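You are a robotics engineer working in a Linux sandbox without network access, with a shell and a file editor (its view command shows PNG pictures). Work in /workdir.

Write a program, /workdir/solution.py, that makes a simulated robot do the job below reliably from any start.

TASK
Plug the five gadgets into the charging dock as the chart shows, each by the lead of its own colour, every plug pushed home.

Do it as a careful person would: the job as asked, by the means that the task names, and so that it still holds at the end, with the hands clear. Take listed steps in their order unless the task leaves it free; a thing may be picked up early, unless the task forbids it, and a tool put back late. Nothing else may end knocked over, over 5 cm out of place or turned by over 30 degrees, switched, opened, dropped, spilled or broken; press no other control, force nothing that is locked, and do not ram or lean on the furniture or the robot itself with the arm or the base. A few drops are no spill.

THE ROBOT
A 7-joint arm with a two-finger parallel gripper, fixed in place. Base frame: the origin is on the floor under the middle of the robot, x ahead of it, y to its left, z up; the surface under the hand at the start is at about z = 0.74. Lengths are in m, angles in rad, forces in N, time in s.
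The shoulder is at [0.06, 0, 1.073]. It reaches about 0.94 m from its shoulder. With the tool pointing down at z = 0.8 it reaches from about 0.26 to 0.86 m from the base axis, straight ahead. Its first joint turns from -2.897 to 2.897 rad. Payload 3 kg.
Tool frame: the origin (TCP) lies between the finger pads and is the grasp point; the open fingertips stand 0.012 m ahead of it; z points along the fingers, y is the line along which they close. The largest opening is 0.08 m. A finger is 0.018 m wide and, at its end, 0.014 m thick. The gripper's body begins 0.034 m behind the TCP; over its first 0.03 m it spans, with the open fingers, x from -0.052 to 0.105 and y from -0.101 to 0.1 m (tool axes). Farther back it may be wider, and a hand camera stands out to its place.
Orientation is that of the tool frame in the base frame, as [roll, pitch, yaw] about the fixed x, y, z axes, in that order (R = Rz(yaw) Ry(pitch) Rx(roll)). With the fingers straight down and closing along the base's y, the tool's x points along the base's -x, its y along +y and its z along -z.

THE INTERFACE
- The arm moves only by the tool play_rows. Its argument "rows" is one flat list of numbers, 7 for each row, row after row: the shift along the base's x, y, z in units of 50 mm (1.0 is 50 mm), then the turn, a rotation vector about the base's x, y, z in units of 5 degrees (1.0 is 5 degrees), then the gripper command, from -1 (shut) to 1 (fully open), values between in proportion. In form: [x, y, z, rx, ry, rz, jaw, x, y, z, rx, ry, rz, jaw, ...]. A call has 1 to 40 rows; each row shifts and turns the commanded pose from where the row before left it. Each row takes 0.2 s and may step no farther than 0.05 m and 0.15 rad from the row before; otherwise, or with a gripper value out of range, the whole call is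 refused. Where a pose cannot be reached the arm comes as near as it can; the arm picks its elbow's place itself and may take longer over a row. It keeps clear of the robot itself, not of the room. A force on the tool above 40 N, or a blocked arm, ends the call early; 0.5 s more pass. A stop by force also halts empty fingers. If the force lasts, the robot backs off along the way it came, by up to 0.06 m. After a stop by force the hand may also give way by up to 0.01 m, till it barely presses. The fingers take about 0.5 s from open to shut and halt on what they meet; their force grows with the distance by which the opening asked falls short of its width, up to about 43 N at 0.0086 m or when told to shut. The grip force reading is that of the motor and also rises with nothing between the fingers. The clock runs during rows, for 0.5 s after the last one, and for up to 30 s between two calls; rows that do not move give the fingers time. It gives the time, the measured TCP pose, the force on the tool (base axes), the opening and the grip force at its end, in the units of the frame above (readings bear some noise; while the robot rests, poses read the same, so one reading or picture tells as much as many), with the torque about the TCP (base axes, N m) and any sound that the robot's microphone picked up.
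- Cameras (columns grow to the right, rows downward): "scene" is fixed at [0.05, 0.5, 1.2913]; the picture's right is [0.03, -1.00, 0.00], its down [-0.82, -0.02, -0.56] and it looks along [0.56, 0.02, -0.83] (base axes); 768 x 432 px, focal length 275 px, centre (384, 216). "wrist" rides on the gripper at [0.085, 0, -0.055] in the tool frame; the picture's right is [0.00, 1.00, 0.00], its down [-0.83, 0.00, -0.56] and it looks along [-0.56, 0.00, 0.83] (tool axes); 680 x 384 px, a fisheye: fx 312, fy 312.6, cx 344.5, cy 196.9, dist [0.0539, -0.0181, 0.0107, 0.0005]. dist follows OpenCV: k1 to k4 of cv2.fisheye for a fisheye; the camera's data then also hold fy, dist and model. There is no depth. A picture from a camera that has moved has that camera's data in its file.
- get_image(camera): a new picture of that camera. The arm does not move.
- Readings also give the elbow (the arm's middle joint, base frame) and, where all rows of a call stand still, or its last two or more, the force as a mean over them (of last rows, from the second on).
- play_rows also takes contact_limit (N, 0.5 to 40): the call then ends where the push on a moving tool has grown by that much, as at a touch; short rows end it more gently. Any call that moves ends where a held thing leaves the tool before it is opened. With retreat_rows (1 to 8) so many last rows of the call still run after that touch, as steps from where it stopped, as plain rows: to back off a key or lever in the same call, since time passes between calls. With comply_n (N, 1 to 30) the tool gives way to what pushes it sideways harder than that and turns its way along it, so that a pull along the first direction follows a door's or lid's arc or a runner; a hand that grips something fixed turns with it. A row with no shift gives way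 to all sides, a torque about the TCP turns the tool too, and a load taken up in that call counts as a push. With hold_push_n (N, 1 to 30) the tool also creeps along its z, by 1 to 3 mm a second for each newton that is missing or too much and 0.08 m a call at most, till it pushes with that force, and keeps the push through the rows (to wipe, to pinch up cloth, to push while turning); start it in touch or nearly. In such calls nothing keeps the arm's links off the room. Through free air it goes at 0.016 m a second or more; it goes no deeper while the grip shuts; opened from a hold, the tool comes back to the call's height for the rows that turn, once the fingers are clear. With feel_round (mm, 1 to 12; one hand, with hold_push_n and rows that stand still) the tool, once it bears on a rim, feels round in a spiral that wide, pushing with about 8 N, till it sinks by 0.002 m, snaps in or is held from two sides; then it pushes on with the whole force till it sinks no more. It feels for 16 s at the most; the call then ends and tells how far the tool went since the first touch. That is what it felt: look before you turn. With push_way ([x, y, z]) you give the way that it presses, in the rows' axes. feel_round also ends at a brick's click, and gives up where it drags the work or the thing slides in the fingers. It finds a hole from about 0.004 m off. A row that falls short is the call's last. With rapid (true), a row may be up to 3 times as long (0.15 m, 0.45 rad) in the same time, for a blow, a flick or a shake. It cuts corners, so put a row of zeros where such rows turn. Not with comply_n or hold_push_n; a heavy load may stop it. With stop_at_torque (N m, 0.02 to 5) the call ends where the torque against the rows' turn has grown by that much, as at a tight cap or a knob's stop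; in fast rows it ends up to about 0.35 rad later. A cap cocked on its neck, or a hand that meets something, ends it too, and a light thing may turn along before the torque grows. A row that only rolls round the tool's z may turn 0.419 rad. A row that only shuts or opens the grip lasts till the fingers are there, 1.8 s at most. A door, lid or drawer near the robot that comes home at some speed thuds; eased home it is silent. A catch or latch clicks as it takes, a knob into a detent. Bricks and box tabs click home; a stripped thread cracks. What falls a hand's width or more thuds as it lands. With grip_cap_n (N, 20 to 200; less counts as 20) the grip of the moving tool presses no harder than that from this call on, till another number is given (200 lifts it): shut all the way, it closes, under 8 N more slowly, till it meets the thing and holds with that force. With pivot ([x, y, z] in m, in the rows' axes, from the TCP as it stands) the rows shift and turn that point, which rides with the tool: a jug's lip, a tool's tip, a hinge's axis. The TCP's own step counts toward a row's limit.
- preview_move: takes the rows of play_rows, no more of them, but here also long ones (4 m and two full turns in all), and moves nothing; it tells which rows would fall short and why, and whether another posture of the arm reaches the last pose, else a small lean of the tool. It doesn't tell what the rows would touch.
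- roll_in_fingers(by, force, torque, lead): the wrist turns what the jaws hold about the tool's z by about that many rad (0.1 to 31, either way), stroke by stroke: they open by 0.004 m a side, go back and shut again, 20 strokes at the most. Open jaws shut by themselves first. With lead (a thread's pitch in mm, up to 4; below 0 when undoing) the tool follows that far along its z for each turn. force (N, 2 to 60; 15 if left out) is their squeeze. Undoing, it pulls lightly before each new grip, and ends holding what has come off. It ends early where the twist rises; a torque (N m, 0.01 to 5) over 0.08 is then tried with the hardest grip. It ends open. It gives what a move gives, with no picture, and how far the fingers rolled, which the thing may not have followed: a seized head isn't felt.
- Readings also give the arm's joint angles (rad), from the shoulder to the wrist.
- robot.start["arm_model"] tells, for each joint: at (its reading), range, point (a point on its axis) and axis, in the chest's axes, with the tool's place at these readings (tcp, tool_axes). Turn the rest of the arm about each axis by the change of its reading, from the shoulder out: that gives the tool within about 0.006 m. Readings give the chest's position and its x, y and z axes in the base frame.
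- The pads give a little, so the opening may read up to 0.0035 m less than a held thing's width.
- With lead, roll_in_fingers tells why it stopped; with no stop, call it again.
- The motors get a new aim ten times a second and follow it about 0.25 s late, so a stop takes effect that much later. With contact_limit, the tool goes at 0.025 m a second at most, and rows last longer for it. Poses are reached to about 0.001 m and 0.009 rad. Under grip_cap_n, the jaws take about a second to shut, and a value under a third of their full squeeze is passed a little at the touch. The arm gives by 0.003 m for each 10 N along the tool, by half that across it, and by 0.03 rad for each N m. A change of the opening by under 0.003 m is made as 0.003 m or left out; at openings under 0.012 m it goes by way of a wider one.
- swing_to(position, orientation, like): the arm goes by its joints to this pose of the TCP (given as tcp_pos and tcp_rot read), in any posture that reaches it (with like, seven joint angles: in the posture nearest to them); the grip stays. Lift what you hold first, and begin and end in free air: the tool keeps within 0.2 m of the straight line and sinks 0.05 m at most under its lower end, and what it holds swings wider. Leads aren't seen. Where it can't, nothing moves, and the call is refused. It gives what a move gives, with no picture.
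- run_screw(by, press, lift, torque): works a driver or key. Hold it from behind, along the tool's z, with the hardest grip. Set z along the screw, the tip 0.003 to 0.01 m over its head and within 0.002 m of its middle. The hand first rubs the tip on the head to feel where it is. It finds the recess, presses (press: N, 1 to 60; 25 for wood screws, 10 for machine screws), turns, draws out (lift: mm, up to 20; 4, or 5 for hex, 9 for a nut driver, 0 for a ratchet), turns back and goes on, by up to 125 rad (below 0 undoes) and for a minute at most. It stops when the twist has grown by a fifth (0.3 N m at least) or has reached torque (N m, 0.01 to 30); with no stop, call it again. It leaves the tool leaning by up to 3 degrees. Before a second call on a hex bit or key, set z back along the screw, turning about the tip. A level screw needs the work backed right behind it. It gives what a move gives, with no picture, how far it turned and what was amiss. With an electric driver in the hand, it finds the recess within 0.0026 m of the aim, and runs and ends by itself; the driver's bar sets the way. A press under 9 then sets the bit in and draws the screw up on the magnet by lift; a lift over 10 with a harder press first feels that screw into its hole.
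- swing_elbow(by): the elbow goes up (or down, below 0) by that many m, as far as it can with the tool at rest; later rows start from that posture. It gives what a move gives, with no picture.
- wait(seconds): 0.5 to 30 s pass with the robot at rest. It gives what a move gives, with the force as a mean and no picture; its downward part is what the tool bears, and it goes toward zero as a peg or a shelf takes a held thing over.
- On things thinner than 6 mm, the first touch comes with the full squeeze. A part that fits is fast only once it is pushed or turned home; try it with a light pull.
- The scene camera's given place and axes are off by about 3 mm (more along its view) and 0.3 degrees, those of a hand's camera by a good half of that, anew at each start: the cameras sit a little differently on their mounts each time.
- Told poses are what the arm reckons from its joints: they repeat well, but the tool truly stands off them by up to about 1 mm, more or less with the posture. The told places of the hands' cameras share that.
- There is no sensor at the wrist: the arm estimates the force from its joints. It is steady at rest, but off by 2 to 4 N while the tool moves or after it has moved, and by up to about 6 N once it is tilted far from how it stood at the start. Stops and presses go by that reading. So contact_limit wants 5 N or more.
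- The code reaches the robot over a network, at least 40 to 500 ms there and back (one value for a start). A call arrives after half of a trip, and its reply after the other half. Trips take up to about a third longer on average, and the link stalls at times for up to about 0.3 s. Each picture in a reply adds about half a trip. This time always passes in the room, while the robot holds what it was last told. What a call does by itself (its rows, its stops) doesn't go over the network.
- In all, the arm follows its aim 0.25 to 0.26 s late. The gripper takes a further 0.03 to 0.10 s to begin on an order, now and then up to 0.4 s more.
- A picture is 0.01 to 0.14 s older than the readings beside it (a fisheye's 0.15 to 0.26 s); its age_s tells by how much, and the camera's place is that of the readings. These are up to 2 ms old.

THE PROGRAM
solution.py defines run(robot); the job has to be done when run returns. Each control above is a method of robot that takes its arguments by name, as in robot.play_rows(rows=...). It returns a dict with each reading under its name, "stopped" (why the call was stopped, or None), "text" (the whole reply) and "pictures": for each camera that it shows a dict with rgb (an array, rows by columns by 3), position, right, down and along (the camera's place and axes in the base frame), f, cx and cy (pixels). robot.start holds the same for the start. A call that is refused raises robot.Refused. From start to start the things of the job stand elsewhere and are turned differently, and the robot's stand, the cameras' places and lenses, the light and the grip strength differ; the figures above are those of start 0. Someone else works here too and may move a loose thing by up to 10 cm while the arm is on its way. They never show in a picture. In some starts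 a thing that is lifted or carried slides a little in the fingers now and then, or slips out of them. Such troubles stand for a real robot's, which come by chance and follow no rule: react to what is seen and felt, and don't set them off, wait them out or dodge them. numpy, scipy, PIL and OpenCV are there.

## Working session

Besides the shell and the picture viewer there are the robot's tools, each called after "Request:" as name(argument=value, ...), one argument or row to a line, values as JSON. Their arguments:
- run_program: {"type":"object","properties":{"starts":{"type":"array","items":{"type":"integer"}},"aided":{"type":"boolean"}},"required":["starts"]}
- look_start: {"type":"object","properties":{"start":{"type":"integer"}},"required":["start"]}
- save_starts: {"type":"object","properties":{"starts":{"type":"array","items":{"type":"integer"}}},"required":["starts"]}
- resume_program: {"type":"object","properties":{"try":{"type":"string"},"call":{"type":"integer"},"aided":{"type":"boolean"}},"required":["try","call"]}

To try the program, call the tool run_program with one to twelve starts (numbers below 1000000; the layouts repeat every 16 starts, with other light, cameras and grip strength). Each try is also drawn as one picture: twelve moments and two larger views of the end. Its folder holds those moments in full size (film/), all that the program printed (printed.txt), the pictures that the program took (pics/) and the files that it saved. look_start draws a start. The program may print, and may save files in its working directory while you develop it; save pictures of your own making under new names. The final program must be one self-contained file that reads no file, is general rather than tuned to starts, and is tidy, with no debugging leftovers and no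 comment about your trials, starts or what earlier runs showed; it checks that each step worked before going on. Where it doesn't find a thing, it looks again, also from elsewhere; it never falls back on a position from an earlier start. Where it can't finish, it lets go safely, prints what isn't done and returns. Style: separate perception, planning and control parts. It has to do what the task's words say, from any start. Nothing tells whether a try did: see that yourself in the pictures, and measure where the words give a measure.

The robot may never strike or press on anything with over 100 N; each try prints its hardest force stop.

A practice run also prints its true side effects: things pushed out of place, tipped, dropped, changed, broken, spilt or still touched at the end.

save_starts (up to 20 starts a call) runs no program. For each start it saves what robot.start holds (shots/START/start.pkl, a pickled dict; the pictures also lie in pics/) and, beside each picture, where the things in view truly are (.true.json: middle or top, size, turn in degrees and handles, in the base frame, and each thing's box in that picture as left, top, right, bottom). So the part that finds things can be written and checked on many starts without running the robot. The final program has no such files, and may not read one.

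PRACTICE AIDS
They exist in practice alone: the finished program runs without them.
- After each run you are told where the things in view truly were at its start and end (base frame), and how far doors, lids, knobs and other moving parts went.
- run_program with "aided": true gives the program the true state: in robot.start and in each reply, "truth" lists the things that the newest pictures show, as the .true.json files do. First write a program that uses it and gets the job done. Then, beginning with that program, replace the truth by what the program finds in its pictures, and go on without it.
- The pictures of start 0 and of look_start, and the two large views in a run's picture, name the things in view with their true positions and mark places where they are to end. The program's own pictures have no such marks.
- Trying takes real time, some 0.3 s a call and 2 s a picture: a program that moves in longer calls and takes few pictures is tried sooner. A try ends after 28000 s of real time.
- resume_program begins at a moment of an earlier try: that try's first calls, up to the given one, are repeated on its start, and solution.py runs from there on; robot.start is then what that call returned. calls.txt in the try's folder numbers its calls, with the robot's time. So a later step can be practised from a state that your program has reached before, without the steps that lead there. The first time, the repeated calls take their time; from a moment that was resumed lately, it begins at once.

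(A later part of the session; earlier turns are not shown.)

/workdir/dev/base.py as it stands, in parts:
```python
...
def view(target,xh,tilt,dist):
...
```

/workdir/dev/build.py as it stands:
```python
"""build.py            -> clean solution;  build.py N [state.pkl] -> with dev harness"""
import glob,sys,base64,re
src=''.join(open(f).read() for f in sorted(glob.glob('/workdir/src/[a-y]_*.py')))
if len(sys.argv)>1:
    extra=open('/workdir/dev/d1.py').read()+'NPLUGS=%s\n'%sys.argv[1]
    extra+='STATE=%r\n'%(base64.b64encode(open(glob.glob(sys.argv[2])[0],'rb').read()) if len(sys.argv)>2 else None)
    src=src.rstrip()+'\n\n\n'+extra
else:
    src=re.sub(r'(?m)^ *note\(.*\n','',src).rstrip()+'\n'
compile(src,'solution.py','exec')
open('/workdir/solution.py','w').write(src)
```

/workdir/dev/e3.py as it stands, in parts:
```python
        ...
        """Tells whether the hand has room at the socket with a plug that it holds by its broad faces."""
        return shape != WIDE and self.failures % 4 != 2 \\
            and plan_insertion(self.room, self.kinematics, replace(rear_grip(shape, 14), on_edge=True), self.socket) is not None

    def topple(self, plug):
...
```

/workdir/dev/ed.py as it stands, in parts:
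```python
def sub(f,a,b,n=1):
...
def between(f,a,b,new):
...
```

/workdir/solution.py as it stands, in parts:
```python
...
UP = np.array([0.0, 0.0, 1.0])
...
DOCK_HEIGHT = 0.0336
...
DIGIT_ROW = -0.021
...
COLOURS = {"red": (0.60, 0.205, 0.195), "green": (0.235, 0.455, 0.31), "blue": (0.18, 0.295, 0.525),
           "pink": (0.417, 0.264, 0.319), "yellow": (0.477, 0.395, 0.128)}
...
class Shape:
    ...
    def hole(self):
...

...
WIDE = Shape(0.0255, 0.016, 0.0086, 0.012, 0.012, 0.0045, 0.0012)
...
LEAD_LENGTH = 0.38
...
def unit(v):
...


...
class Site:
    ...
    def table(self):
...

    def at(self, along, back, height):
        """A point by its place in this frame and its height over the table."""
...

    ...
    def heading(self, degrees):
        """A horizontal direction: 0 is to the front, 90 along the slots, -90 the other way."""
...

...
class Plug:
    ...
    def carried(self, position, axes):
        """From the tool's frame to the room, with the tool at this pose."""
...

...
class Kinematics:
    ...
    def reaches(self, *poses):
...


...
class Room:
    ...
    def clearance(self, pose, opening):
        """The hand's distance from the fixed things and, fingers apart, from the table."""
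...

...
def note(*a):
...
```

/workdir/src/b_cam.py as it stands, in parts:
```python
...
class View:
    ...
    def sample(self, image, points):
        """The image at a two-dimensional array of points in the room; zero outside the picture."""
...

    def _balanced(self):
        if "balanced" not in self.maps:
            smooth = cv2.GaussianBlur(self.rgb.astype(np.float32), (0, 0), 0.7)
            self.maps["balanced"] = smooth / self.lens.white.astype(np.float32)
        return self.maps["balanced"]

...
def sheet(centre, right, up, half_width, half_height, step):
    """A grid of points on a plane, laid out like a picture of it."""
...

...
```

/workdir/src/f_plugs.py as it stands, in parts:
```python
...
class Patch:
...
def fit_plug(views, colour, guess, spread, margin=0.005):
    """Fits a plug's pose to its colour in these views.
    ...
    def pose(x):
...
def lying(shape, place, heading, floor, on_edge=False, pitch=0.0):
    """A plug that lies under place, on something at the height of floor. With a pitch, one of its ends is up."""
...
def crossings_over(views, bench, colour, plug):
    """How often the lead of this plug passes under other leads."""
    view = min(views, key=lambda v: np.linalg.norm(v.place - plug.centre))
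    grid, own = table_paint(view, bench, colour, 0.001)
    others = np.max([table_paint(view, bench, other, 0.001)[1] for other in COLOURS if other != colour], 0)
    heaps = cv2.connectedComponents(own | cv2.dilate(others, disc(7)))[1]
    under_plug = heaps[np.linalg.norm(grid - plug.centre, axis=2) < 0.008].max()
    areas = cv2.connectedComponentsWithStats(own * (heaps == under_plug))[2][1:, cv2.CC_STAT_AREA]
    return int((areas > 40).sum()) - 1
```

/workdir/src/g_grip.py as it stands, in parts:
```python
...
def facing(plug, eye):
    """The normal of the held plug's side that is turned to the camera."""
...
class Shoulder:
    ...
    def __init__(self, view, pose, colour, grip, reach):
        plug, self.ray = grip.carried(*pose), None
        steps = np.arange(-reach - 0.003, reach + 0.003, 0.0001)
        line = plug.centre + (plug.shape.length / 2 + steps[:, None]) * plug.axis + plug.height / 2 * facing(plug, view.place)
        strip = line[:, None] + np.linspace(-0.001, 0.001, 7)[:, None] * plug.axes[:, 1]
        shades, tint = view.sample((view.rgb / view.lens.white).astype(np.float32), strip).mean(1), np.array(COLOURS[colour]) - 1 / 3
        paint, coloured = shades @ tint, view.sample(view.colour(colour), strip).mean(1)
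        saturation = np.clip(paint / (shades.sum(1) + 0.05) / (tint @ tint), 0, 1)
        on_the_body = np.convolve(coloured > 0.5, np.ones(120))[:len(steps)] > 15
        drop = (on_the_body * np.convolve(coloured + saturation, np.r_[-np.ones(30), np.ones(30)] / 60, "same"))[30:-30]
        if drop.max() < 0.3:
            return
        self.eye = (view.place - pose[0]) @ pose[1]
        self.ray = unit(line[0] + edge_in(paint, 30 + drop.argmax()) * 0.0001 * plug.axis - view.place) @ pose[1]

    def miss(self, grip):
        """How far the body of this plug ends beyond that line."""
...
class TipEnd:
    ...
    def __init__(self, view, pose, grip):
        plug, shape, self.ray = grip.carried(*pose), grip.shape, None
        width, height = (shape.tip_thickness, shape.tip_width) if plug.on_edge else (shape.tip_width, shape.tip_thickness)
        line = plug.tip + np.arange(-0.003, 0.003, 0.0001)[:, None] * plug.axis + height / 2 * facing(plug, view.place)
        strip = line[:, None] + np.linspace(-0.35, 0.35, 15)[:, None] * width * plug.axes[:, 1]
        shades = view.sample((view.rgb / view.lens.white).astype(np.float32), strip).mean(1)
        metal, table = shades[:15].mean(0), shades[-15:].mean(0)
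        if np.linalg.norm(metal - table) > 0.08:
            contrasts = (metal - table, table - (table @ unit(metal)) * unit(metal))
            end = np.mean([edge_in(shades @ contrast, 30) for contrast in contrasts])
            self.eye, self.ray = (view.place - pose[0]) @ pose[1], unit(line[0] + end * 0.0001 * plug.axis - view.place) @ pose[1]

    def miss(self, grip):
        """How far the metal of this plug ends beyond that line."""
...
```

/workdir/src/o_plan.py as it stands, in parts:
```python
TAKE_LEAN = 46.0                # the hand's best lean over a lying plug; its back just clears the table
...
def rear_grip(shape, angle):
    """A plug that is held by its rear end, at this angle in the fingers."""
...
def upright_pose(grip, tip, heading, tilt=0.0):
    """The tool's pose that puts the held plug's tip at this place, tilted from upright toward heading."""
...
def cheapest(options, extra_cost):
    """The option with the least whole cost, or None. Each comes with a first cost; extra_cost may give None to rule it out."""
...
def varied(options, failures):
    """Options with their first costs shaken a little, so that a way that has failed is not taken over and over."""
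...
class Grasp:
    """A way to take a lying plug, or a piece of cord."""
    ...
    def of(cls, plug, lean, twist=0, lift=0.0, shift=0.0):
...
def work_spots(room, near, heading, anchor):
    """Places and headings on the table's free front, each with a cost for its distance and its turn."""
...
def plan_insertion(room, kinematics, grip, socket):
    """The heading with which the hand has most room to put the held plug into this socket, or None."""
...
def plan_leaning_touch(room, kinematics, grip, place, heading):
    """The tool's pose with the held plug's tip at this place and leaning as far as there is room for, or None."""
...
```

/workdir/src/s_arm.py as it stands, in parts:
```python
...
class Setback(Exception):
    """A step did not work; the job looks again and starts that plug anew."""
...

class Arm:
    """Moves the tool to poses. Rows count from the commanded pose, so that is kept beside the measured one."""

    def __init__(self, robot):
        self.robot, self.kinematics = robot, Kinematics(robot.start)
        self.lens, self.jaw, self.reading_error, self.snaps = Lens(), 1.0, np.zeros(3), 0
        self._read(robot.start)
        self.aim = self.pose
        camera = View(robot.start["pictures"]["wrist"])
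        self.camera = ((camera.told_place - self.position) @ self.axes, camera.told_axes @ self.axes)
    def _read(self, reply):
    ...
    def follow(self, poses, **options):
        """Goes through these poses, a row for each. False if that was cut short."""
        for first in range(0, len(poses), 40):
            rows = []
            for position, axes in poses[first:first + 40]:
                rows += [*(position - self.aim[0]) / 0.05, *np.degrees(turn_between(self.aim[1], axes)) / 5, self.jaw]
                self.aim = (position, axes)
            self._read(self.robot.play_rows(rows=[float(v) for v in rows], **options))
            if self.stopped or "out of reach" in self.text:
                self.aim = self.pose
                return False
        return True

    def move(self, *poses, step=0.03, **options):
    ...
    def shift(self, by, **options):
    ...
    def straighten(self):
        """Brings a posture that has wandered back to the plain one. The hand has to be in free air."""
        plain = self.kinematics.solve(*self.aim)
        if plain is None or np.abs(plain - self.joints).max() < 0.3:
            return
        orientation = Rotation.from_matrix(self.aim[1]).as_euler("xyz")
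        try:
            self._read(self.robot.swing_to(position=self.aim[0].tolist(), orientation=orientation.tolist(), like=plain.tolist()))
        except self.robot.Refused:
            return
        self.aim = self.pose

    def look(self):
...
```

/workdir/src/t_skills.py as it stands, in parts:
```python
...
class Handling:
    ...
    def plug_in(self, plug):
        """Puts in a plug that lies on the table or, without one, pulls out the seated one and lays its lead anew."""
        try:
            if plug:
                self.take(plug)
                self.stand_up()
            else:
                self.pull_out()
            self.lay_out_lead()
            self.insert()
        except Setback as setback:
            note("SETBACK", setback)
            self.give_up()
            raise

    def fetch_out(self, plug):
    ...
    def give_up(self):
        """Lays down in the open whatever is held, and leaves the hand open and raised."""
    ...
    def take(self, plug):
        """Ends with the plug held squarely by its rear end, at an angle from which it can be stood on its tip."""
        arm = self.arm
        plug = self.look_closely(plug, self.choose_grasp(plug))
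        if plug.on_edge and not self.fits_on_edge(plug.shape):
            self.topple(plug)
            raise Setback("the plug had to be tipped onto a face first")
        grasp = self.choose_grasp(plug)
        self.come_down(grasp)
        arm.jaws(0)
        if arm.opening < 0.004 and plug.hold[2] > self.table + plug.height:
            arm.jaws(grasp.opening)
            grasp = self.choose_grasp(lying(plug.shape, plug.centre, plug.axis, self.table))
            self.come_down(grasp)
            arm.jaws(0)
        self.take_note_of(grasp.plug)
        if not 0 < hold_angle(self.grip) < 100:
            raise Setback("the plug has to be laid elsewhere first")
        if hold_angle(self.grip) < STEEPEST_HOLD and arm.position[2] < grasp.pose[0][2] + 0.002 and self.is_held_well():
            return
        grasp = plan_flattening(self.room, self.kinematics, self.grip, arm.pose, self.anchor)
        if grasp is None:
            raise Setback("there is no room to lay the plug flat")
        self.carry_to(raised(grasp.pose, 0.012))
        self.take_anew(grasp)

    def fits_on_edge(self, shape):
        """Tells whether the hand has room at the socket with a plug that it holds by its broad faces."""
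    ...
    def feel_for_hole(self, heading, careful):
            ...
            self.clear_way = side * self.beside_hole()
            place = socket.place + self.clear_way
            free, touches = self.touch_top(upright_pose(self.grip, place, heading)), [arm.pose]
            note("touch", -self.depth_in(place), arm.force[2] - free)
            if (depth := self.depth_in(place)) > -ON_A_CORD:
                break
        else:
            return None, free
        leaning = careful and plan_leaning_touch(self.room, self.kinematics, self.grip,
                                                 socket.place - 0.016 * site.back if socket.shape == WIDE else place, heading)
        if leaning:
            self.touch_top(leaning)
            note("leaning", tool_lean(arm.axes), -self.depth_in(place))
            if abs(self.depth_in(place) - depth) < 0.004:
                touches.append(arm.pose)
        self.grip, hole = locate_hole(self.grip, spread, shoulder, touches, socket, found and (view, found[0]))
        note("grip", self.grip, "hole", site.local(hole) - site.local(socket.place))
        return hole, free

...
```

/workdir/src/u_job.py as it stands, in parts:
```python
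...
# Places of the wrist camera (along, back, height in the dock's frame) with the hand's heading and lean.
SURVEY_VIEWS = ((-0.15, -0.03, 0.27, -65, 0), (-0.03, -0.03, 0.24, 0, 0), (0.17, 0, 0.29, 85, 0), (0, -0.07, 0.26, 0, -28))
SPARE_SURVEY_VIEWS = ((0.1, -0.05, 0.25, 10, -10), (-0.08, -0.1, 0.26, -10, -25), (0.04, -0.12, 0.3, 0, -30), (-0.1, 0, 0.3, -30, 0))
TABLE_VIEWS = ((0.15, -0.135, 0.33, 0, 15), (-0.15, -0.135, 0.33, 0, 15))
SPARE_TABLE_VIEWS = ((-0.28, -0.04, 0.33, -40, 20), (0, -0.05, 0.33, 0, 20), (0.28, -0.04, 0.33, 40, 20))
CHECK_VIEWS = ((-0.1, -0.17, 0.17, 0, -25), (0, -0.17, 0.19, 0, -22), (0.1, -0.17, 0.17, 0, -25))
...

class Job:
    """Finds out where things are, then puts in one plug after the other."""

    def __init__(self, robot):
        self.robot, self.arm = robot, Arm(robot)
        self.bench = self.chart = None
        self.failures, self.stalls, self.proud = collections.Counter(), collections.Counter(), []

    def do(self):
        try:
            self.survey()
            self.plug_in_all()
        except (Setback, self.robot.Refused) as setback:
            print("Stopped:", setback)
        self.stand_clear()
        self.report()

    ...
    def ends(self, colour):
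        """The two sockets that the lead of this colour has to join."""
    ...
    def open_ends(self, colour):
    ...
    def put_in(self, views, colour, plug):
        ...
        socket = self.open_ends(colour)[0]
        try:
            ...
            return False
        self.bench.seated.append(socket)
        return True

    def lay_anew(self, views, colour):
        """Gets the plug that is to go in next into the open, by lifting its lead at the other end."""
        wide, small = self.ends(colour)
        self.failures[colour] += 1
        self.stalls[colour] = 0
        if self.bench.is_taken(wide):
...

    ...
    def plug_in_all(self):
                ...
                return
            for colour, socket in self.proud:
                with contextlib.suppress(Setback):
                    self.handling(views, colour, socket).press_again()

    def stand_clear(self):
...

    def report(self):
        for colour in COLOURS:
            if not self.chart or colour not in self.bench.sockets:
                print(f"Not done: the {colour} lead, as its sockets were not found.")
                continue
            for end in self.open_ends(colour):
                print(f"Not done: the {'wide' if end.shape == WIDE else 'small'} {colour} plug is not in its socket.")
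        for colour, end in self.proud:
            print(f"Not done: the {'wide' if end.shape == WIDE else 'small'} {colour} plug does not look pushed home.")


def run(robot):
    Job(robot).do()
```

```bash
cd /workdir; cat src/o_plan.py
```

```text
TAKE_LEAN = 46.0                # the hand's best lean over a lying plug; its back just clears the table
PROP_ANGLES = (-17, -11, -5, 0, 4, 9)       # how far a plug on its tip may stand against the way that it is to be turned
STEEPEST_HOLD = 61.0            # the greatest angle in the fingers from which a plug can be stood on its tip
CORD_TOP = 0.004                # fingers that stay this far over the table shut on no cord
PRESS_LIFT = 0.003              # how far a plug stands out under the fingers, so that it can be pressed flat
FEEL_ANGLES = (-8.0, 50.0)      # how far from upright it is when its place in the fingers is felt for
PLAY = 0.004                    # between each finger and the plug, as the hand comes down round it
HOVER = 0.05                    # how far over a plug the hand stops to look
LOW = 0.045                     # the least height at which a plug is carried
OVER_THE_CORDS = 0.19           # the height at which the hand passes over the leads that are plugged in
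LAYING_SIDES = (0.05, -0.08, 0.14, -0.14)   # how far to the side of its slot a lead is let down, try after try
THINKING_TIME = 30.0            # how long a search for the best way may take
TETHER = 0.22                   # how far from its seated end a lead's other end is worked on


def hold_angle(grip):
    """How far a held plug points away from the fingers' direction, toward the camera, in degrees."""
    return np.degrees(np.arctan2(grip.axis[0], grip.axis[2]))


def rear_grip(shape, angle):
    """A plug that is held by its rear end, at this angle in the fingers."""
    axes = turn([0, np.radians(angle - 90), 0]) @ np.diag([1.0, -1.0, -1.0])
    return Plug(shape, np.array([-0.003, 0.0, 0.004]) + HOLD_BEHIND * axes[:, 0], axes)


def fingers_at(place, heading, lean, floor):
    """The tool's pose with the fingers' lowest edge over a place, at the height of floor."""
    axes = tool_axes(heading, lean)
    lowest = FINGER_ENDS[0 if lean > 0 else 1] if abs(lean) > 5 else FINGER_ENDS.mean(0)
    return np.array([place[0], place[1], floor]) - axes @ lowest, axes


def finger_floor(plug, shift, lift):
    """The height to which the fingers reach beside a lying plug: this much over its underside, so far from its hold.

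    A plug on edge is taken by its upper part only, or it would be hard to turn between the pads."""
    underside = max(plug.bottom, (plug.hold + shift * plug.axis)[2] - plug.height / 2)
    lift = min(lift + 0.0045, 0.004) if plug.on_edge else lift
    return max(plug.bottom, underside + lift) + 0.0003


def fingers_round(plug, heading, lean, shift=0.0, lift=0.0):
    """The tool's pose with the fingers round a lying plug, at its hold or farther along."""
    return fingers_at(plug.hold + shift * plug.axis, heading, lean, finger_floor(plug, shift, lift))


def upright_pose(grip, tip, heading, tilt=0.0):
    """The tool's pose that puts the held plug's tip at this place, tilted from upright toward heading."""
    axes = tool_axes(heading, tilt - hold_angle(grip))
    return tip - axes @ grip.tip, axes


def prop_pose(grip, tip, heading, tilt, turned):
    """The tool's pose once a plug that was set on its tip with this tilt has been turned by so many degrees."""
    return upright_pose(pivoted(grip, turned), tip, heading, tilt + turned)


def prop_stroke(turn_by):
    """The angles that a stroke goes through. A little is lost in the arm's give, and a little gained as the plug slides in."""
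    return np.linspace(0, 0.85 * turn_by + 4 * np.sign(turn_by), 2 + int(abs(turn_by) / 9))


def prop_force(tilt):
    """How hard to press a plug on its tip so that it does not skid, when it is tilted so far the way that it is turned."""
    return np.clip(13.5 - 0.35 * tilt, 7, 15)


def cheapest(options, extra_cost):
    """The option with the least whole cost, or None. Each comes with a first cost; extra_cost may give None to rule it out."""
    best, deadline = (np.inf, None), time.process_time() + THINKING_TIME
    for cost, *option in sorted(options, key=lambda option: option[0]):
        if cost >= best[0] or time.process_time() > deadline:
            break
        extra = extra_cost(best[0] - cost, *option)
        if extra is not None and cost + extra < best[0]:
            best = (cost + extra, option)
    return best[1]


def varied(options, failures):
    """Options with their first costs shaken a little, so that a way that has failed is not taken over and over."""
    chance = np.random.default_rng(failures)
    return [(cost + chance.uniform(0, min(max(failures - 1, 0), 4)), *option) for cost, *option in options]


@dataclass
class Grasp:
    """A way to take a lying plug, or a piece of cord."""
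    plug: Plug
    pose: tuple
    opening: float

    @classmethod
    def of(cls, plug, lean, twist=0, lift=0.0, shift=0.0):
        askew = np.radians(twist)
        opening = plug.shape.diagonal / abs(np.cos(askew)) + 0.018 * abs(np.tan(askew)) + 2 * PLAY
        return cls(plug, fingers_round(plug, turn(askew * UP) @ plug.axis, lean, shift, lift), opening)

    def trouble(self, room, kinematics, budget):
        """A cost for the leads that are in the hand's way. None if it is over the budget or the hand has no room."""
        under_fingers = room.in_the_way(self.pose, finger_boxes(self.opening + 0.002), 0.001)
        cost = min(30, under_fingers + room.in_the_way(self.pose, HAND, 0.001) / 4) / 2
        if cost < budget and min(room.clearance(raised(self.pose, h), self.opening) for h in (0, 0.02, 0.05)) > 0.003 \
                and kinematics.reaches(self.pose, raised(self.pose, HOVER)):
            return cost
        return None


def plan_grasp(room, kinematics, plug, failures, hemmed_in):
    """The best way to take a lying plug, or None.

    Best is a hand that leans far. Taken too steeply, the plug has to be pressed flat afterwards; taken from its tip's
    side, it can only be laid elsewhere. Where another lead hems it in, the fingers stay above that one."""
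    if room.site.local(plug.centre)[1] < TABLE_FRONT:
        return None
    options, high = [], CORD_TOP if hemmed_in else PRESS_LIFT
    for lean, twist in itertools.product((TAKE_LEAN, 38, 31, 24, 18, 12, 6, 0), (0, 15, -15, 30, -30)):
        give = np.clip((TAKE_LEAN - lean) / 34, 0, 1)         # a leaning hand presses down a cord that holds its plug up
        laid = lying(plug.shape, plug.centre, plug.axis, plug.bottom, plug.on_edge, max(plug.pitch, give * plug.pitch))
        angle, cost = 90 - lean + np.degrees(laid.pitch), abs(twist) / 10 + 15 * (laid.pitch - plug.pitch) ** 2
        if angle < STEEPEST_HOLD - 1:
            options.append((cost + max(0.0, angle - 45) / 8, laid, lean, twist, -0.0015, 0.0))
        else:
            lift = high if lean < 10 else PRESS_LIFT
            options += [(cost + 3 + angle / 60 + 300 * shift, laid, lean, twist, lift, shift + 0.009 * (lean == 0))
                        for shift in (0.0015, 0.007)]
    for lean, twist in itertools.product((0, 20, -20), (0, 20, -20, 40, -40, 180, 160, -160, 140, -140)):
        cost = 9 + abs(lean) / 20 + min(abs(twist), 180 - abs(twist)) / 12 + (abs(twist) > 90)
        options += [(cost + 100 * shift, plug, lean, twist, high, shift) for shift in (0.006, 0.012)]
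    if hemmed_in:
        options = [way for way in options if finger_floor(way[1], way[5], way[4]) > room.site.table + CORD_TOP]
    best = cheapest(varied(options, failures), lambda budget, *way: Grasp.of(*way).trouble(room, kinematics, budget))
    return best and Grasp.of(*best)


def plan_second_look(room, kinematics, plug, pose):
    """A pose near this one over a plug, with the hand leaning otherwise, so that the two views tell its height. Or None."""
    own = tool_lean(pose[1])
    for lean in sorted((0, 10, 20, 35, TAKE_LEAN), key=lambda lean: -abs(lean - own)):
        other = raised(fingers_round(plug, pose[1][:, 0], lean), HOVER)
        if abs(lean - own) > 19 and min(room.clearance(p, 0.05) for p in kinematics.line(pose, other)) > 0.004 and kinematics.reaches(other):
            return other
    return None


def plan_tow(room, kinematics, plug, cord, failures):
    """How to draw a plug into the open by its cord: the grasp on the cord and where to take it, or None."""
    site = room.site
    options = [(abs(distance - 0.06) / 0.03 + abs(lean) / 20 + abs(twist) / 180, piece, lean, twist, distance)
               for piece, distance in cord[1:] for lean in (0, 20) for twist in (0, 180)]
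    best = cheapest(varied(options, failures), lambda budget, *way: Grasp.of(*way[:3]).trouble(room, kinematics, budget))
    if best is None:
        return None
    grasp, distance, goals = Grasp.of(*best[:3]), best[3], []
    for along, back in itertools.product(np.arange(-0.26, 0.27, 0.02), (-0.15, -0.17, -0.19)):
        place = site.at(along, back, 0)
        to_plug = (plug.centre - place) * (1, 1, 0)
        towed = place + min(distance, np.linalg.norm(to_plug)) * unit(to_plug)
        pose = fingers_at(place, to_plug * np.sign(to_plug @ grasp.pose[1][:, 0]), 0, site.table + 0.014)
        goals.append((max(site.local(towed)[1], -0.11) / 0.01 + np.linalg.norm(to_plug) / 0.06, towed, pose))

    def extra_cost(budget, towed, pose):
        cost = room.crowding(towed, 0.03) / 40
        return cost if cost < budget and room.clearance(pose, 0.02) > 0.005 and kinematics.reaches(pose) else None

    goal = cheapest(goals, extra_cost)
    return goal and (grasp, goal[1])


def plan_toppling(room, kinematics, plug, failures):
    """Two poses between which the shut fingers brush across a plug that lies on edge, and so tip it onto a face. Or None."""
    def stroke(side, twist, lean):
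        heading, floor = turn(np.radians(twist) * UP) @ plug.axis, room.site.table + plug.shape.thickness + 0.0012
        across = side * np.cross(UP, level(plug.axis))
        return [fingers_at(plug.centre + way * across, heading, lean, floor) for way in (-0.028, 0.012)]

    def extra_cost(budget, *way):
        first, last = stroke(*way)
        cost = (room.in_the_way(first, finger_boxes(0.0), 0.002) + room.crowding(last[0], 0.01)) / 10
        if cost < budget and min(room.clearance(pose, 0.0) for pose in (first, last)) > 0.004 \
                and kinematics.reaches(first, last, raised(first, HOVER)):
            return cost
        return None

    options = [(abs(twist) / 90 + lean / 20 + 3 * (side != (-1) ** failures), side, twist, lean)
               for side in (1, -1) for twist in (0, 180) for lean in (0, 20)]
    best = cheapest(options, extra_cost)
    return best and stroke(*best)


def work_spots(room, near, heading, anchor):
    """Places and headings on the table's free front, each with a cost for its distance and its turn."""
    site, spots = room.site, []
    for along, back in itertools.product(np.arange(-0.24, 0.25, 0.02), (-0.09, -0.11, -0.13, -0.15, -0.17)):
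        place = site.at(along, back, 0)
        if anchor is None or np.linalg.norm((place - anchor)[:2]) < TETHER:
            for degrees in range(-75, 121, 15):
                turned = np.degrees(np.arccos(np.clip(site.heading(degrees) @ level(heading), -1, 1)))
                cost = np.linalg.norm((place - near)[:2]) / 0.04 + turned / 40 + abs(degrees) / 120
                spots.append((cost, place, site.heading(degrees)))
    return spots


def plan_flattening(room, kinematics, grip, pose, anchor):
    """Where to press a held plug flat on the table, with the hand at its full lean: the grasp that it ends in, or None."""
    def grasp(place, heading):
        return Grasp.of(lying(grip.shape, place, heading, room.site.table, grip.on_edge), TAKE_LEAN)

    def extra_cost(budget, place, heading):
        cost = room.crowding(place, 0.022) / 3
        trouble = grasp(place, heading).trouble(room, kinematics, budget - cost) if cost < budget else None
        return None if trouble is None else cost + trouble

    spot = cheapest(work_spots(room, grip.carried(*pose).centre, pose[1][:, 0], anchor), extra_cost)
    return spot and grasp(*spot)


def plan_prop(room, kinematics, grip, pose, anchor, turn_by):
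    """Where to set a held plug on its tip in order to turn it by so many degrees: place, heading and tilt, or None.

    The farther the hand can lean back, the less the tip skids. On the dock's top the camera leaves more room for that."""
    site, near = room.site, grip.carried(*pose).centre
    on_the_dock = [(np.linalg.norm((place - near)[:2]) / 0.08 + abs(degrees) / 60 + 9 * (anchor is None), place, site.heading(degrees))
                   for place in (site.at(along, DIGIT_ROW, DOCK_HEIGHT) for along in np.arange(-0.075, 0.076, 0.015))
                   for degrees in range(-60, 91, 15)]
    options = []
    for against in PROP_ANGLES:
        tilt = -np.sign(turn_by) * against
        position, axes = upright_pose(grip, np.zeros(3), site.back, tilt)
        headroom = min(position[2] + HAND_CORNERS @ axes[2]) - 0.004
        spots = on_the_dock * int(headroom > -DOCK_HEIGHT) + (work_spots(room, near, pose[1][:, 0], anchor) if headroom > 0 else [])
        options += [(cost + max(against / 2.5, against / 6), place, heading, tilt) for cost, place, heading in spots]

    def extra_cost(budget, place, heading, tilt):
        poses = [prop_pose(grip, place, heading, tilt, turn_by * share) for share in (0, 0.5, 1)]
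        return standing_cost(room, kinematics, grip, pose, place, poses, budget)

    return cheapest(options, extra_cost)


def plan_feeling(room, kinematics, grip, pose, anchor):
    """Where on the table to feel how a held plug sits: place and heading, or None."""
    def extra_cost(budget, place, heading):
        poses = [upright_pose(grip, place, heading, tilt) for tilt in FEEL_ANGLES]
        return standing_cost(room, kinematics, grip, pose, place, poses, budget)

    return cheapest(work_spots(room, grip.carried(*pose).tip, pose[1][:, 0], anchor), extra_cost)


def standing_cost(room, kinematics, grip, start, place, poses, budget):
    """A cost for the leads near a plug that stands at this place. None if it is over the budget or the hand cannot get there."""
    cost = room.crowding(place, 0.016) / 2 + sum(room.in_the_way(pose, HAND, 0.002) for pose in poses) / 12
    if cost < budget and min(room.clearance(raised(pose, -0.001), grip.across) for pose in poses) > 0.001 \
            and kinematics.reaches(*poses, raised(poses[0], 0.03), raised(poses[-1], 0.03)) \
            and plan_route(room, kinematics, start, raised(poses[0], 0.012), grip.across, LOW, grip):
        return cost
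    return None


def plan_put_down(room, kinematics, grip, pose, anchor, free_end, failures):
    """Where to let go of a held plug so that it comes to lie in the open: the tool's pose, or None.

    It is kept far along the table from the lead's free end, lest the slack hang over the edge."""
    plug, angle = grip.carried(*pose), hold_angle(grip)

    def release(place, heading):
        axes = tool_axes(heading * np.copysign(1, angle), np.clip(np.copysign(90, angle) - angle, -25, 40))
        lowest = min(min(np.vstack(grip.parts() + [FINGER_ENDS]) @ axes[2]), min(HAND_CORNERS @ axes[2]) - 0.004)
        return place - (axes @ grip.centre) * (1, 1, 0) + (0.002 - lowest) * UP, axes

    def extra_cost(budget, place, heading):
        pose = release(place, heading)
        along, back, _ = room.site.local(place)
        cost = room.crowding(place, 0.035) / 5 + abs(back + (0.155 if free_end is None else 0.12)) / 0.03
        cost += 0.0 if free_end is None else max(0.0, 0.25 - abs(along - free_end)) / 0.01
        if cost < budget and room.clearance(pose, 0.04) > 0.005 and kinematics.reaches(pose):
            again = Grasp.of(lying(grip.shape, place, heading, room.site.table), TAKE_LEAN)
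            return cost + max(0.0, 0.028 - room.clearance(raised(again.pose, 0.02), 0.03)) / 0.004
        return None

    spot = cheapest(varied(work_spots(room, plug.centre, pose[1][:, 0] * np.copysign(1, angle), anchor), failures), extra_cost)
    return spot and release(*spot)


def plan_laying(room, kinematics, grip, slot, side):
    """Poses that let a lead down, hanging by its wide plug, so that its other end comes to lie in the open. Or None."""
    site = room.site
    along = site.local(slot)[0]

    def way(aside, back):
        return [upright_pose(grip, site.at(along + aside, back, height), site.heading(0), 25) for height in (LEAD_LENGTH, LEAD_LENGTH - 0.12)]

    def extra_cost(budget, aside, back):
        cost = sum(room.crowding(site.at(along + aside * share, back * share, 0), 0.04) for share in (0.7, 0.45)) / 100
        return cost if cost < budget and kinematics.reaches(*way(aside, back)) else None

    options = [(abs(aside - side) / 0.04 + (back + 0.245) / 0.02, aside, back)
               for aside in np.arange(-0.15, 0.151, 0.03) for back in (-0.245, -0.22, -0.19)]
    best = cheapest(options, extra_cost)
    return best and way(*best)


def plan_insertion(room, kinematics, grip, socket):
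    """The heading with which the hand has most room to put the held plug into this socket, or None."""
    if grip.shape == SMALL_ROUND:
        choices = (0, -30, 30, -60, 60, -90, 90)
    else:
        choices = (-90, 90) if grip.on_edge else (0,)
    options = []
    for degrees in choices:
        heading = room.site.heading(degrees)
        home, over = (upright_pose(grip, socket.place + h * UP, heading) for h in (-grip.shape.tip, 0.03))
        gap = room.clearance(home, grip.across)
        if gap > (0.001 if grip.shape == WIDE else 0.003) and kinematics.reaches(home, over):
            options.append((min(gap, 0.008) - abs(degrees) * 1e-5, degrees))
    return room.site.heading(max(options)[1]) if options else None


def plan_leaning_touch(room, kinematics, grip, place, heading):
    """The tool's pose with the held plug's tip at this place and leaning as far as there is room for, or None."""
    for tilt in (45, 35, 25):
        pose = upright_pose(grip, place, heading, tilt)
        if room.clearance(pose, grip.across) > 0.003 and kinematics.reaches(pose, raised(pose, 0.012)):
            return pose
    return None


def plan_regrip(room, kinematics, socket):
    """How to hold a plug that stands in this socket: the grip and the tool's pose, or None."""
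    for angle in range(20, -1, -4):
        grip = rear_grip(socket.shape, angle)
        heading = plan_insertion(room, kinematics, grip, socket)
        if heading is not None:
            return grip, upright_pose(grip, socket.place - socket.shape.tip * UP, heading)
    return None


def best_hold_angle(room, kinematics, grip, socket, square):
    """The angle in the fingers that does for this socket with the least turning and some to spare, or None.

    A plug that may be askew between the pads has to be turned by some degrees: that squares it."""
    @functools.cache
    def works(angle):
        return plan_insertion(room, kinematics, pivoted(grip, angle - now), socket) is not None

    now = hold_angle(grip)
    if square and works(now):
        return now
    for spare in (4, 2, 0):
        for angle in range(26, 1, -2):
            if abs(angle - now) > (2 if square else 7) and all(works(angle + off) for off in (0, spare, -spare)):
                return angle
    return None


class TapSearch:
    """Where a hole may be, after taps that missed it. Offsets are across and along the camera's line of sight."""

    def __init__(self, window, doubt):
        self.window = np.array(window)
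        self.grid = np.stack(np.meshgrid(*[np.arange(-0.005, 0.00501, 0.0002)] * 2), -1)
        spread = (self.grid / doubt) ** 2
        self.belief = np.exp(-spread.sum(2) / 2) + 0.03 * np.exp(-spread.sum(2) / 12)

    def _finds(self, offset):
        return np.exp(-(((self.grid - offset) / self.window) ** 4).sum(2))

    def missed(self, offset):
        self.belief = self.belief * (1 - 0.85 * self._finds(offset))

    def next(self):
        chance = cv2.filter2D(self.belief, -1, self._finds(np.zeros(2)), borderType=cv2.BORDER_CONSTANT)
        return self.grid[np.unravel_index(chance.argmax(), chance.shape)]
```

```bash
cd /workdir/dev; cp -r ../src src_old7; python3 build.py; cd ..; wc solution.py; awk 'length>125 {print FILENAME": "FNR": "length}' src/*.py | wc -l; awk 'length>132 {print FILENAME":"FNR": "length}' src/*.py | wc -l
python3 - <<'E'
import ast,re,collections
s=open('solution.py').read(); t=ast.parse(s)
words=collections.Counter(re.findall(r'\w+',s))
for n in ast.walk(t):
    names=[]
    if isinstance(n,(ast.FunctionDef,ast.ClassDef)): names=[n.name]
    elif isinstance(n,ast.Name) and isinstance(n.ctx,ast.Store): names=[n.id]
    elif isinstance(n,ast.Attribute) and isinstance(n.ctx,ast.Store): names=[n.attr]
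    elif isinstance(n,ast.alias): names=[n.asname or n.name]
    for x in names:
        if words[x]<2: print('once',x,getattr(n,'lineno',0))
# unused locals / args
for f in ast.walk(t):
    if isinstance(f,ast.FunctionDef):
        st={n.id for n in ast.walk(f) if isinstance(n,ast.Name) and isinstance(n.ctx,ast.Store)}|{a.arg for a in f.args.args}
        ld={n.id for n in ast.walk(f) if isinstance(n,ast.Name) and isinstance(n.ctx,ast.Load)}
        u=st-ld-{'_','self','cls'}
        if u: print(f.name,u)
E
head -5 runs/055_start68/calls.txt | cut -c1-300; ls runs/055_start68; cat dev/ed.py
```

```text
  2281  13918 115505 solution.py
25
9
once run 2280
1 6.9 s play_rows
2 8.2 s play_rows
3 9.1 s play_rows
4 9.4 s get_image
5 11.0 s play_rows
cal.pkl
calls.txt
film
film.png
log.txt
pics
printed.txt
solution.py
state457.pkl
state493.pkl
state547.pkl
state548.pkl
def sub(f,a,b,n=1):
    f='/workdir/src/'+f; s=open(f).read(); assert s.count(a)>=1,(f,a); open(f,'w').write(s.replace(a,b) if n==0 else s.replace(a,b,n))
def between(f,a,b,new):
    f='/workdir/src/'+f; s=open(f).read(); i=s.index(a); j=s.index(b,i+1) if b else len(s); open(f,'w').write(s[:i]+new+s[j:])
```

```bash
cd /workdir; awk 'length>125 {print FILENAME":"FNR": "$0}' src/*.py; grep -n -i "snap" -m3 runs/052_start64/log.txt | head; grep -rn "note(" src | grep -v "^[^:]*:[0-9]*: *note(" 
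```

```text
src/b_cam.py:115:             ii, oo, io, pi, po = ((a * b).sum(2) for a, b in ((inner, inner), (outer, outer), (inner, outer), (image, inner), (image, outer)))
src/f_plugs.py:119:     fit = min((fit_plug(views, colour, pose, (0.004, 0.003, 0.005, 0.1, 0.3, 0.1)) for pose in poses), key=lambda p: p.misfit)
src/f_plugs.py:163:             found = np.vstack([found, sheet(middle + 0.003 * UP, direction, np.cross(UP, direction), 0.027, 0.003, 0.003).reshape(-1, 3)])
src/g_grip.py:52:         line = plug.centre + (plug.shape.length / 2 + steps[:, None]) * plug.axis + plug.height / 2 * facing(plug, view.place)
src/g_grip.py:54:         shades, tint = view.sample((view.rgb / view.lens.white).astype(np.float32), strip).mean(1), np.array(COLOURS[colour]) - 1 / 3
src/g_grip.py:67:         corner = grip.centre + (grip.shape.length / 2 - radius) * grip.axis + (grip.height / 2 - radius) * facing(grip, self.eye)
src/g_grip.py:72:     """The line of sight past the end of a held plug's metal, seen against the table. How much of the metal shows tells the angle."""
src/g_grip.py:84:             self.eye, self.ray = (view.place - pose[0]) @ pose[1], unit(line[0] + end * 0.0001 * plug.axis - view.place) @ pose[1]
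src/g_grip.py:120:         return np.r_[x, shoulder.miss(held) / 0.00015, [(held.carried(*pose).bottom - hole[2]) / 0.0002 for pose in touches], seen]
src/o_plan.py:60:     """The angles that a stroke goes through. A little is lost in the arm's give, and a little gained as the plug slides in."""
src/o_plan.py:70:     """The option with the least whole cost, or None. Each comes with a first cost; extra_cost may give None to rule it out."""
src/o_plan.py:142:         if abs(lean - own) > 19 and min(room.clearance(p, 0.05) for p in kinematics.line(pose, other)) > 0.004 and kinematics.reaches(other):
src/o_plan.py:224:     on_the_dock = [(np.linalg.norm((place - near)[:2]) / 0.08 + abs(degrees) / 60 + 9 * (anchor is None), place, site.heading(degrees))
src/o_plan.py:232:         spots = on_the_dock * int(headroom > -DOCK_HEIGHT) + (work_spots(room, near, pose[1][:, 0], anchor) if headroom > 0 else [])
src/o_plan.py:252:     """A cost for the leads near a plug that stands at this place. None if it is over the budget or the hand cannot get there."""
src/o_plan.py:282:     spot = cheapest(varied(work_spots(room, plug.centre, pose[1][:, 0] * np.copysign(1, angle), anchor), failures), extra_cost)
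src/o_plan.py:292:         return [upright_pose(grip, site.at(along + aside, back, height), site.heading(0), 25) for height in (LEAD_LENGTH, LEAD_LENGTH - 0.12)]
src/s_arm.py:89:             self._read(self.robot.swing_to(position=self.aim[0].tolist(), orientation=orientation.tolist(), like=plain.tolist()))
src/t_skills.py:141:             and plan_insertion(self.room, self.kinematics, replace(rear_grip(shape, 14), on_edge=True), self.socket) is not None
src/t_skills.py:167:             grasp = Grasp.of(lying(plug.shape, plug.centre, plug.axis, self.table, plug.on_edge), TAKE_LEAN, shift=0.0015 * tries)
src/t_skills.py:421:         To be careful is to feel with a leaning plug too. That is also done if the plug is seen to have moved in the fingers."""
src/t_skills.py:443:                                                  socket.place - 0.016 * site.back if socket.shape == WIDE else place, heading)
src/t_skills.py:543:                 arm.shift(0.5 * (column - arm.position) * (1, 1, 0) - np.clip((33 - push) / 4000, 0.0015, 0.004) * UP, step=0.002)
src/u_job.py:7: SPARE_SURVEY_VIEWS = ((0.1, -0.05, 0.25, 10, -10), (-0.08, -0.1, 0.26, -10, -25), (0.04, -0.12, 0.3, 0, -30), (-0.1, 0, 0.3, -30, 0))
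src/u_job.py:80:             note("survey", agreeing, self.chart, {c: s and np.round(site.local(s.place) * 1000, 1).tolist() for c, s in sockets.items()})
```

```bash
cd /workdir/dev; python3 - <<'E'
from ed import *
# --- camera
sub('b_cam.py','''            ii, oo, io, pi, po = ((a * b).sum(2) for a, b in ((inner, inner), (outer, outer), (inner, outer), (image, inner), (image, outer)))
''','''            pairs = ((inner, inner), (outer, outer), (inner, outer), (image, inner), (image, outer))
            ii, oo, io, pi, po = ((a * b).sum(2) for a, b in pairs)
''')
sub('b_cam.py','''    def _balanced(self):
''','''    def shades(self, strip):
        """The colour along a strip of points, with the dock's top as white."""
        return self.sample((self.rgb / self.lens.white).astype(np.float32), strip).mean(1)

    def _balanced(self):
''')
# --- plugs
sub('f_plugs.py','''    fit = min((fit_plug(views, colour, pose, (0.004, 0.003, 0.005, 0.1, 0.3, 0.1)) for pose in poses), key=lambda p: p.misfit)
''','''    fits = [fit_plug(views, colour, pose, (0.004, 0.003, 0.005, 0.1, 0.3, 0.1)) for pose in poses]
    fit = min(fits, key=lambda fit: fit.misfit)
''')
sub('f_plugs.py','''            found = np.vstack([found, sheet(middle + 0.003 * UP, direction, np.cross(UP, direction), 0.027, 0.003, 0.003).reshape(-1, 3)])
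''','''            whole_plug = sheet(middle + 0.003 * UP, direction, np.cross(UP, direction), 0.027, 0.003, 0.003)
            found = np.vstack([found, whole_plug.reshape(-1, 3)])
''')
sub('f_plugs.py','axis=2) < 0.008].max()','axis=2) < 0.008].max(initial=0)')
# --- grip
sub('g_grip.py','''        line = plug.centre + (plug.shape.length / 2 + steps[:, None]) * plug.axis + plug.height / 2 * facing(plug, view.place)
''','''        near_side = plug.centre + plug.height / 2 * facing(plug, view.place)
        line = near_side + (plug.shape.length / 2 + steps[:, None]) * plug.axis
''')
sub('g_grip.py','''        shades, tint = view.sample((view.rgb / view.lens.white).astype(np.float32), strip).mean(1), np.array(COLOURS[colour]) - 1 / 3
''','''        shades, tint = view.shades(strip), np.array(COLOURS[colour]) - 1 / 3
''')
sub('g_grip.py','''        corner = grip.centre + (grip.shape.length / 2 - radius) * grip.axis + (grip.height / 2 - radius) * facing(grip, self.eye)
''','''        end = grip.centre + (grip.shape.length / 2 - radius) * grip.axis
        corner = end + (grip.height / 2 - radius) * facing(grip, self.eye)
''')
sub('g_grip.py','''    """The line of sight past the end of a held plug's metal, seen against the table. How much of the metal shows tells the angle."""
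''','''    """The line of sight past the end of a held plug's metal. How much of the metal shows tells the plug's angle."""
''')
sub('g_grip.py','''        shades = view.sample((view.rgb / view.lens.white).astype(np.float32), strip).mean(1)
''','''        shades = view.shades(strip)
''')
sub('g_grip.py','''            self.eye, self.ray = (view.place - pose[0]) @ pose[1], unit(line[0] + end * 0.0001 * plug.axis - view.place) @ pose[1]
''','''            self.eye = (view.place - pose[0]) @ pose[1]
            self.ray = unit(line[0] + end * 0.0001 * plug.axis - view.place) @ pose[1]
''')
sub('g_grip.py','''        return np.r_[x, shoulder.miss(held) / 0.00015, [(held.carried(*pose).bottom - hole[2]) / 0.0002 for pose in touches], seen]
''','''        felt = [(held.carried(*pose).bottom - hole[2]) / 0.0002 for pose in touches]
        return np.r_[x, shoulder.miss(held) / 0.00015, felt, seen]
''')
# --- plans
sub('o_plan.py','''"""The angles that a stroke goes through. A little is lost in the arm's give, and a little gained as the plug slides in."""''',
 '''"""The angles that a stroke goes through. Some turn is lost in the arm's give, some gained as the plug slides in."""''')
sub('o_plan.py','''"""The option with the least whole cost, or None. Each comes with a first cost; extra_cost may give None to rule it out."""''',
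 '''"""The option with the least whole cost, or None. Each has a first cost; an extra_cost of None rules it out."""''')
sub('o_plan.py','''        if abs(lean - own) > 19 and min(room.clearance(p, 0.05) for p in kinematics.line(pose, other)) > 0.004 and kinematics.reaches(other):
''','''        if abs(lean - own) > 19 and min(room.clearance(p, 0.05) for p in kinematics.line(pose, other)) > 0.004 \\
                and kinematics.reaches(other):
''')
sub('o_plan.py','''    on_the_dock = [(np.linalg.norm((place - near)[:2]) / 0.08 + abs(degrees) / 60 + 9 * (anchor is None), place, site.heading(degrees))
                   for place in (site.at(along, DIGIT_ROW, DOCK_HEIGHT) for along in np.arange(-0.075, 0.076, 0.015))
                   for degrees in range(-60, 91, 15)]
    options = []
''','''    on_the_table, on_the_dock, options = work_spots(room, near, pose[1][:, 0], anchor), [], []
    for along, degrees in itertools.product(np.arange(-0.075, 0.076, 0.015), range(-60, 91, 15)):
        place = site.at(along, DIGIT_ROW, DOCK_HEIGHT)
        cost = np.linalg.norm((place - near)[:2]) / 0.08 + abs(degrees) / 60 + 9 * (anchor is None)
        on_the_dock.append((cost, place, site.heading(degrees)))
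''')
sub('o_plan.py','''        spots = on_the_dock * int(headroom > -DOCK_HEIGHT) + (work_spots(room, near, pose[1][:, 0], anchor) if headroom > 0 else [])
''','''        spots = (on_the_dock if headroom > -DOCK_HEIGHT else []) + (on_the_table if headroom > 0 else [])
''')
sub('o_plan.py','''"""A cost for the leads near a plug that stands at this place. None if it is over the budget or the hand cannot get there."""''',
 '''"""A cost for the leads near a plug that stands here. None if it is over the budget or the hand cannot get here."""''')
sub('o_plan.py','''    spot = cheapest(varied(work_spots(room, plug.centre, pose[1][:, 0] * np.copysign(1, angle), anchor), failures), extra_cost)
''','''    spots = work_spots(room, plug.centre, pose[1][:, 0] * np.copysign(1, angle), anchor)
    spot = cheapest(varied(spots, failures), extra_cost)
''')
sub('o_plan.py','''        return [upright_pose(grip, site.at(along + aside, back, height), site.heading(0), 25) for height in (LEAD_LENGTH, LEAD_LENGTH - 0.12)]
''','''        tips = [site.at(along + aside, back, height) for height in (LEAD_LENGTH, LEAD_LENGTH - 0.12)]
        return [upright_pose(grip, tip, site.heading(0), 25) for tip in tips]
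''')
sub('o_plan.py','"""Poses that let a lead down, hanging by its wide plug, so that','"""Poses that let a lead down, hanging by one plug, so that')
# --- arm
sub('s_arm.py','''        orientation = Rotation.from_matrix(self.aim[1]).as_euler("xyz")
        try:
            self._read(self.robot.swing_to(position=self.aim[0].tolist(), orientation=orientation.tolist(), like=plain.tolist()))
        except self.robot.Refused:
            return
        self.aim = self.pose
''','''        position, orientation = self.aim[0].tolist(), Rotation.from_matrix(self.aim[1]).as_euler("xyz").tolist()
        with contextlib.suppress(self.robot.Refused):
            self._read(self.robot.swing_to(position=position, orientation=orientation, like=plain.tolist()))
            self.aim = self.pose
''')
sub('s_arm.py','''            self._read(self.robot.play_rows(rows=[float(v) for v in rows], **options))
''','''            try:
                self._read(self.robot.play_rows(rows=[float(v) for v in rows], **options))
            except self.robot.Refused as refusal:
                self.aim = self.pose
                raise Setback(f"a move was refused: {refusal}") from refusal
''')
sub('s_arm.py','''class Arm:
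''','''TROUBLES = (Setback, ValueError)        # a fit raises ValueError where a picture makes no sense


class Arm:
''')
# --- skills
sub('t_skills.py','''        except Setback as setback:
            note("SETBACK", setback)
            self.give_up()
''','''        except TROUBLES:
            note("SETBACK", __import__("sys").exc_info()[1])
            self.give_up()
''')
sub('t_skills.py','''        return shape != WIDE and self.failures % 4 != 2 \\
            and plan_insertion(self.room, self.kinematics, replace(rear_grip(shape, 14), on_edge=True), self.socket) is not None
''','''        grip = replace(rear_grip(shape, 14), on_edge=True)
        return shape != WIDE and plan_insertion(self.room, self.kinematics, grip, self.socket) is not None
''')
sub('t_skills.py','''        if plug.on_edge and not self.fits_on_edge(plug.shape):
''','''        try_it_flat = self.failures % 4 == 2
        if plug.on_edge and (try_it_flat or not self.fits_on_edge(plug.shape)):
''')
sub('t_skills.py','''            grasp = Grasp.of(lying(plug.shape, plug.centre, plug.axis, self.table, plug.on_edge), TAKE_LEAN, shift=0.0015 * tries)
''','''            flat = lying(plug.shape, plug.centre, plug.axis, self.table, plug.on_edge)
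            grasp = Grasp.of(flat, TAKE_LEAN, shift=0.0015 * tries)
''')
sub('t_skills.py','''To be careful is to feel with a leaning plug too. That is also done if the plug is seen to have moved in the fingers."""''',
'''To be careful is to feel with a leaning plug too. That is also done if it is seen to have moved in the fingers."""''')
sub('t_skills.py','''        leaning = careful and plan_leaning_touch(self.room, self.kinematics, self.grip,
                                                 socket.place - 0.016 * site.back if socket.shape == WIDE else place, heading)
''','''        spot = socket.place - 0.016 * site.back if socket.shape == WIDE else place
        leaning = careful and plan_leaning_touch(self.room, self.kinematics, self.grip, spot, heading)
''')
sub('t_skills.py','''                arm.shift(0.5 * (column - arm.position) * (1, 1, 0) - np.clip((33 - push) / 4000, 0.0015, 0.004) * UP, step=0.002)
''','''                back_in_line = 0.5 * (column - arm.position) * (1, 1, 0)
                arm.shift(back_in_line - np.clip((33 - push) / 4000, 0.0015, 0.004) * UP, step=0.002)
''')
# --- job
sub('u_job.py','''SURVEY_VIEWS = ((-0.15, -0.03, 0.27, -65, 0), (-0.03, -0.03, 0.24, 0, 0), (0.17, 0, 0.29, 85, 0), (0, -0.07, 0.26, 0, -28))
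SPARE_SURVEY_VIEWS = ((0.1, -0.05, 0.25, 10, -10), (-0.08, -0.1, 0.26, -10, -25), (0.04, -0.12, 0.3, 0, -30), (-0.1, 0, 0.3, -30, 0))
''','''SURVEY_VIEWS = ((-0.15, -0.03, 0.27, -65, 0), (-0.03, -0.03, 0.24, 0, 0), (0.17, 0, 0.29, 85, 0), (0, -0.07, 0.26, 0, -28))
SPARE_SURVEY_VIEWS = ((0.1, -0.05, 0.25, 10, -10), (-0.08, -0.1, 0.26, -10, -25), (0.04, -0.12, 0.3, 0, -30),
                      (-0.1, 0, 0.3, -30, 0))
''')
sub('u_job.py','''        except (Setback, self.robot.Refused) as setback:
            print("Stopped:", setback)
''','''        except TROUBLES as trouble:
            print("Stopped:", trouble)
''')
sub('u_job.py','''        except Setback as setback:
            note("SETBACK2", setback)
            self.failures[colour] += 1
            self.stalls[colour] += 1
            if isinstance(setback, Missed)''','''        except TROUBLES as trouble:
            note("SETBACK2", trouble)
            print(f"Starting anew with the {colour} lead: {trouble}.")
            self.failures[colour] += 1
            self.stalls[colour] += 1
            if isinstance(trouble, Missed)''')
sub('u_job.py','''        self.bench.seated.append(socket)
        return True
''','''        self.bench.seated.append(socket)
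        print(f"Put in: {plug_name(colour, socket)}.")
        return True
''')
sub('u_job.py','''        wide, small = self.ends(colour)
        self.failures[colour] += 1
''','''        print(f"Laying the {colour} lead anew.")
        wide, small = self.ends(colour)
        self.failures[colour] += 1
''')
sub('u_job.py','''class Job:
''','''def plug_name(colour, socket):
    return f"the {'wide' if socket.shape == WIDE else 'small'} {colour} plug"


class Job:
''')
between('u_job.py','    def report(self):','def run(robot)','''    def report(self):
        faults = [f"{plug_name(*plug)} does not look pushed home" for plug in self.proud]
        for colour in COLOURS:
            if self.chart and colour in self.bench.sockets:
                faults += [f"{plug_name(colour, end)} is not in its socket" for end in self.open_ends(colour)]
            else:
                faults.append(f"the sockets for the {colour} lead were not found")
        print("\\n".join(f"Not done: {fault}." for fault in faults) or "Done: all ten plugs look pushed home.")


''')
sub('u_job.py','''            for colour, socket in self.proud:
                with contextlib.suppress(Setback):
''','''            for colour, socket in self.proud:
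                print(f"Pressing again on {plug_name(colour, socket)}.")
                with contextlib.suppress(Setback):
''')
E
python3 build.py; cd ..; awk 'length>125 {print FILENAME":"FNR": "$0}' solution.py; grep -n "note\b" solution.py; grep -n "^class \|^# ===" solution.py | head -60
```

```text
1642:        """Tells from the opening whether the pads bear on two faces of the plug, and takes note which."""
22:# ======================================================================================================
24:# ======================================================================================================
60:class Shape:
125:class Site:
159:class Socket:
166:class Plug:
218:class Bench:
253:# ======================================================================================================
255:# ======================================================================================================
258:class Lens:
280:class View:
575:class Patch:
793:class Shoulder:
820:class TipEnd:
895:# ======================================================================================================
897:# ======================================================================================================
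899:class Kinematics:
996:class Room:
1156:class Grasp:
1429:class TapSearch:
1449:# ======================================================================================================
1451:# ======================================================================================================
1453:class Setback(Exception):
1457:class OutOfReach(Setback):
1461:class Missed(Setback):
1468:class Arm:
1568:class Handling:
2088:# ======================================================================================================
2090:# ======================================================================================================
2109:class Job:
```

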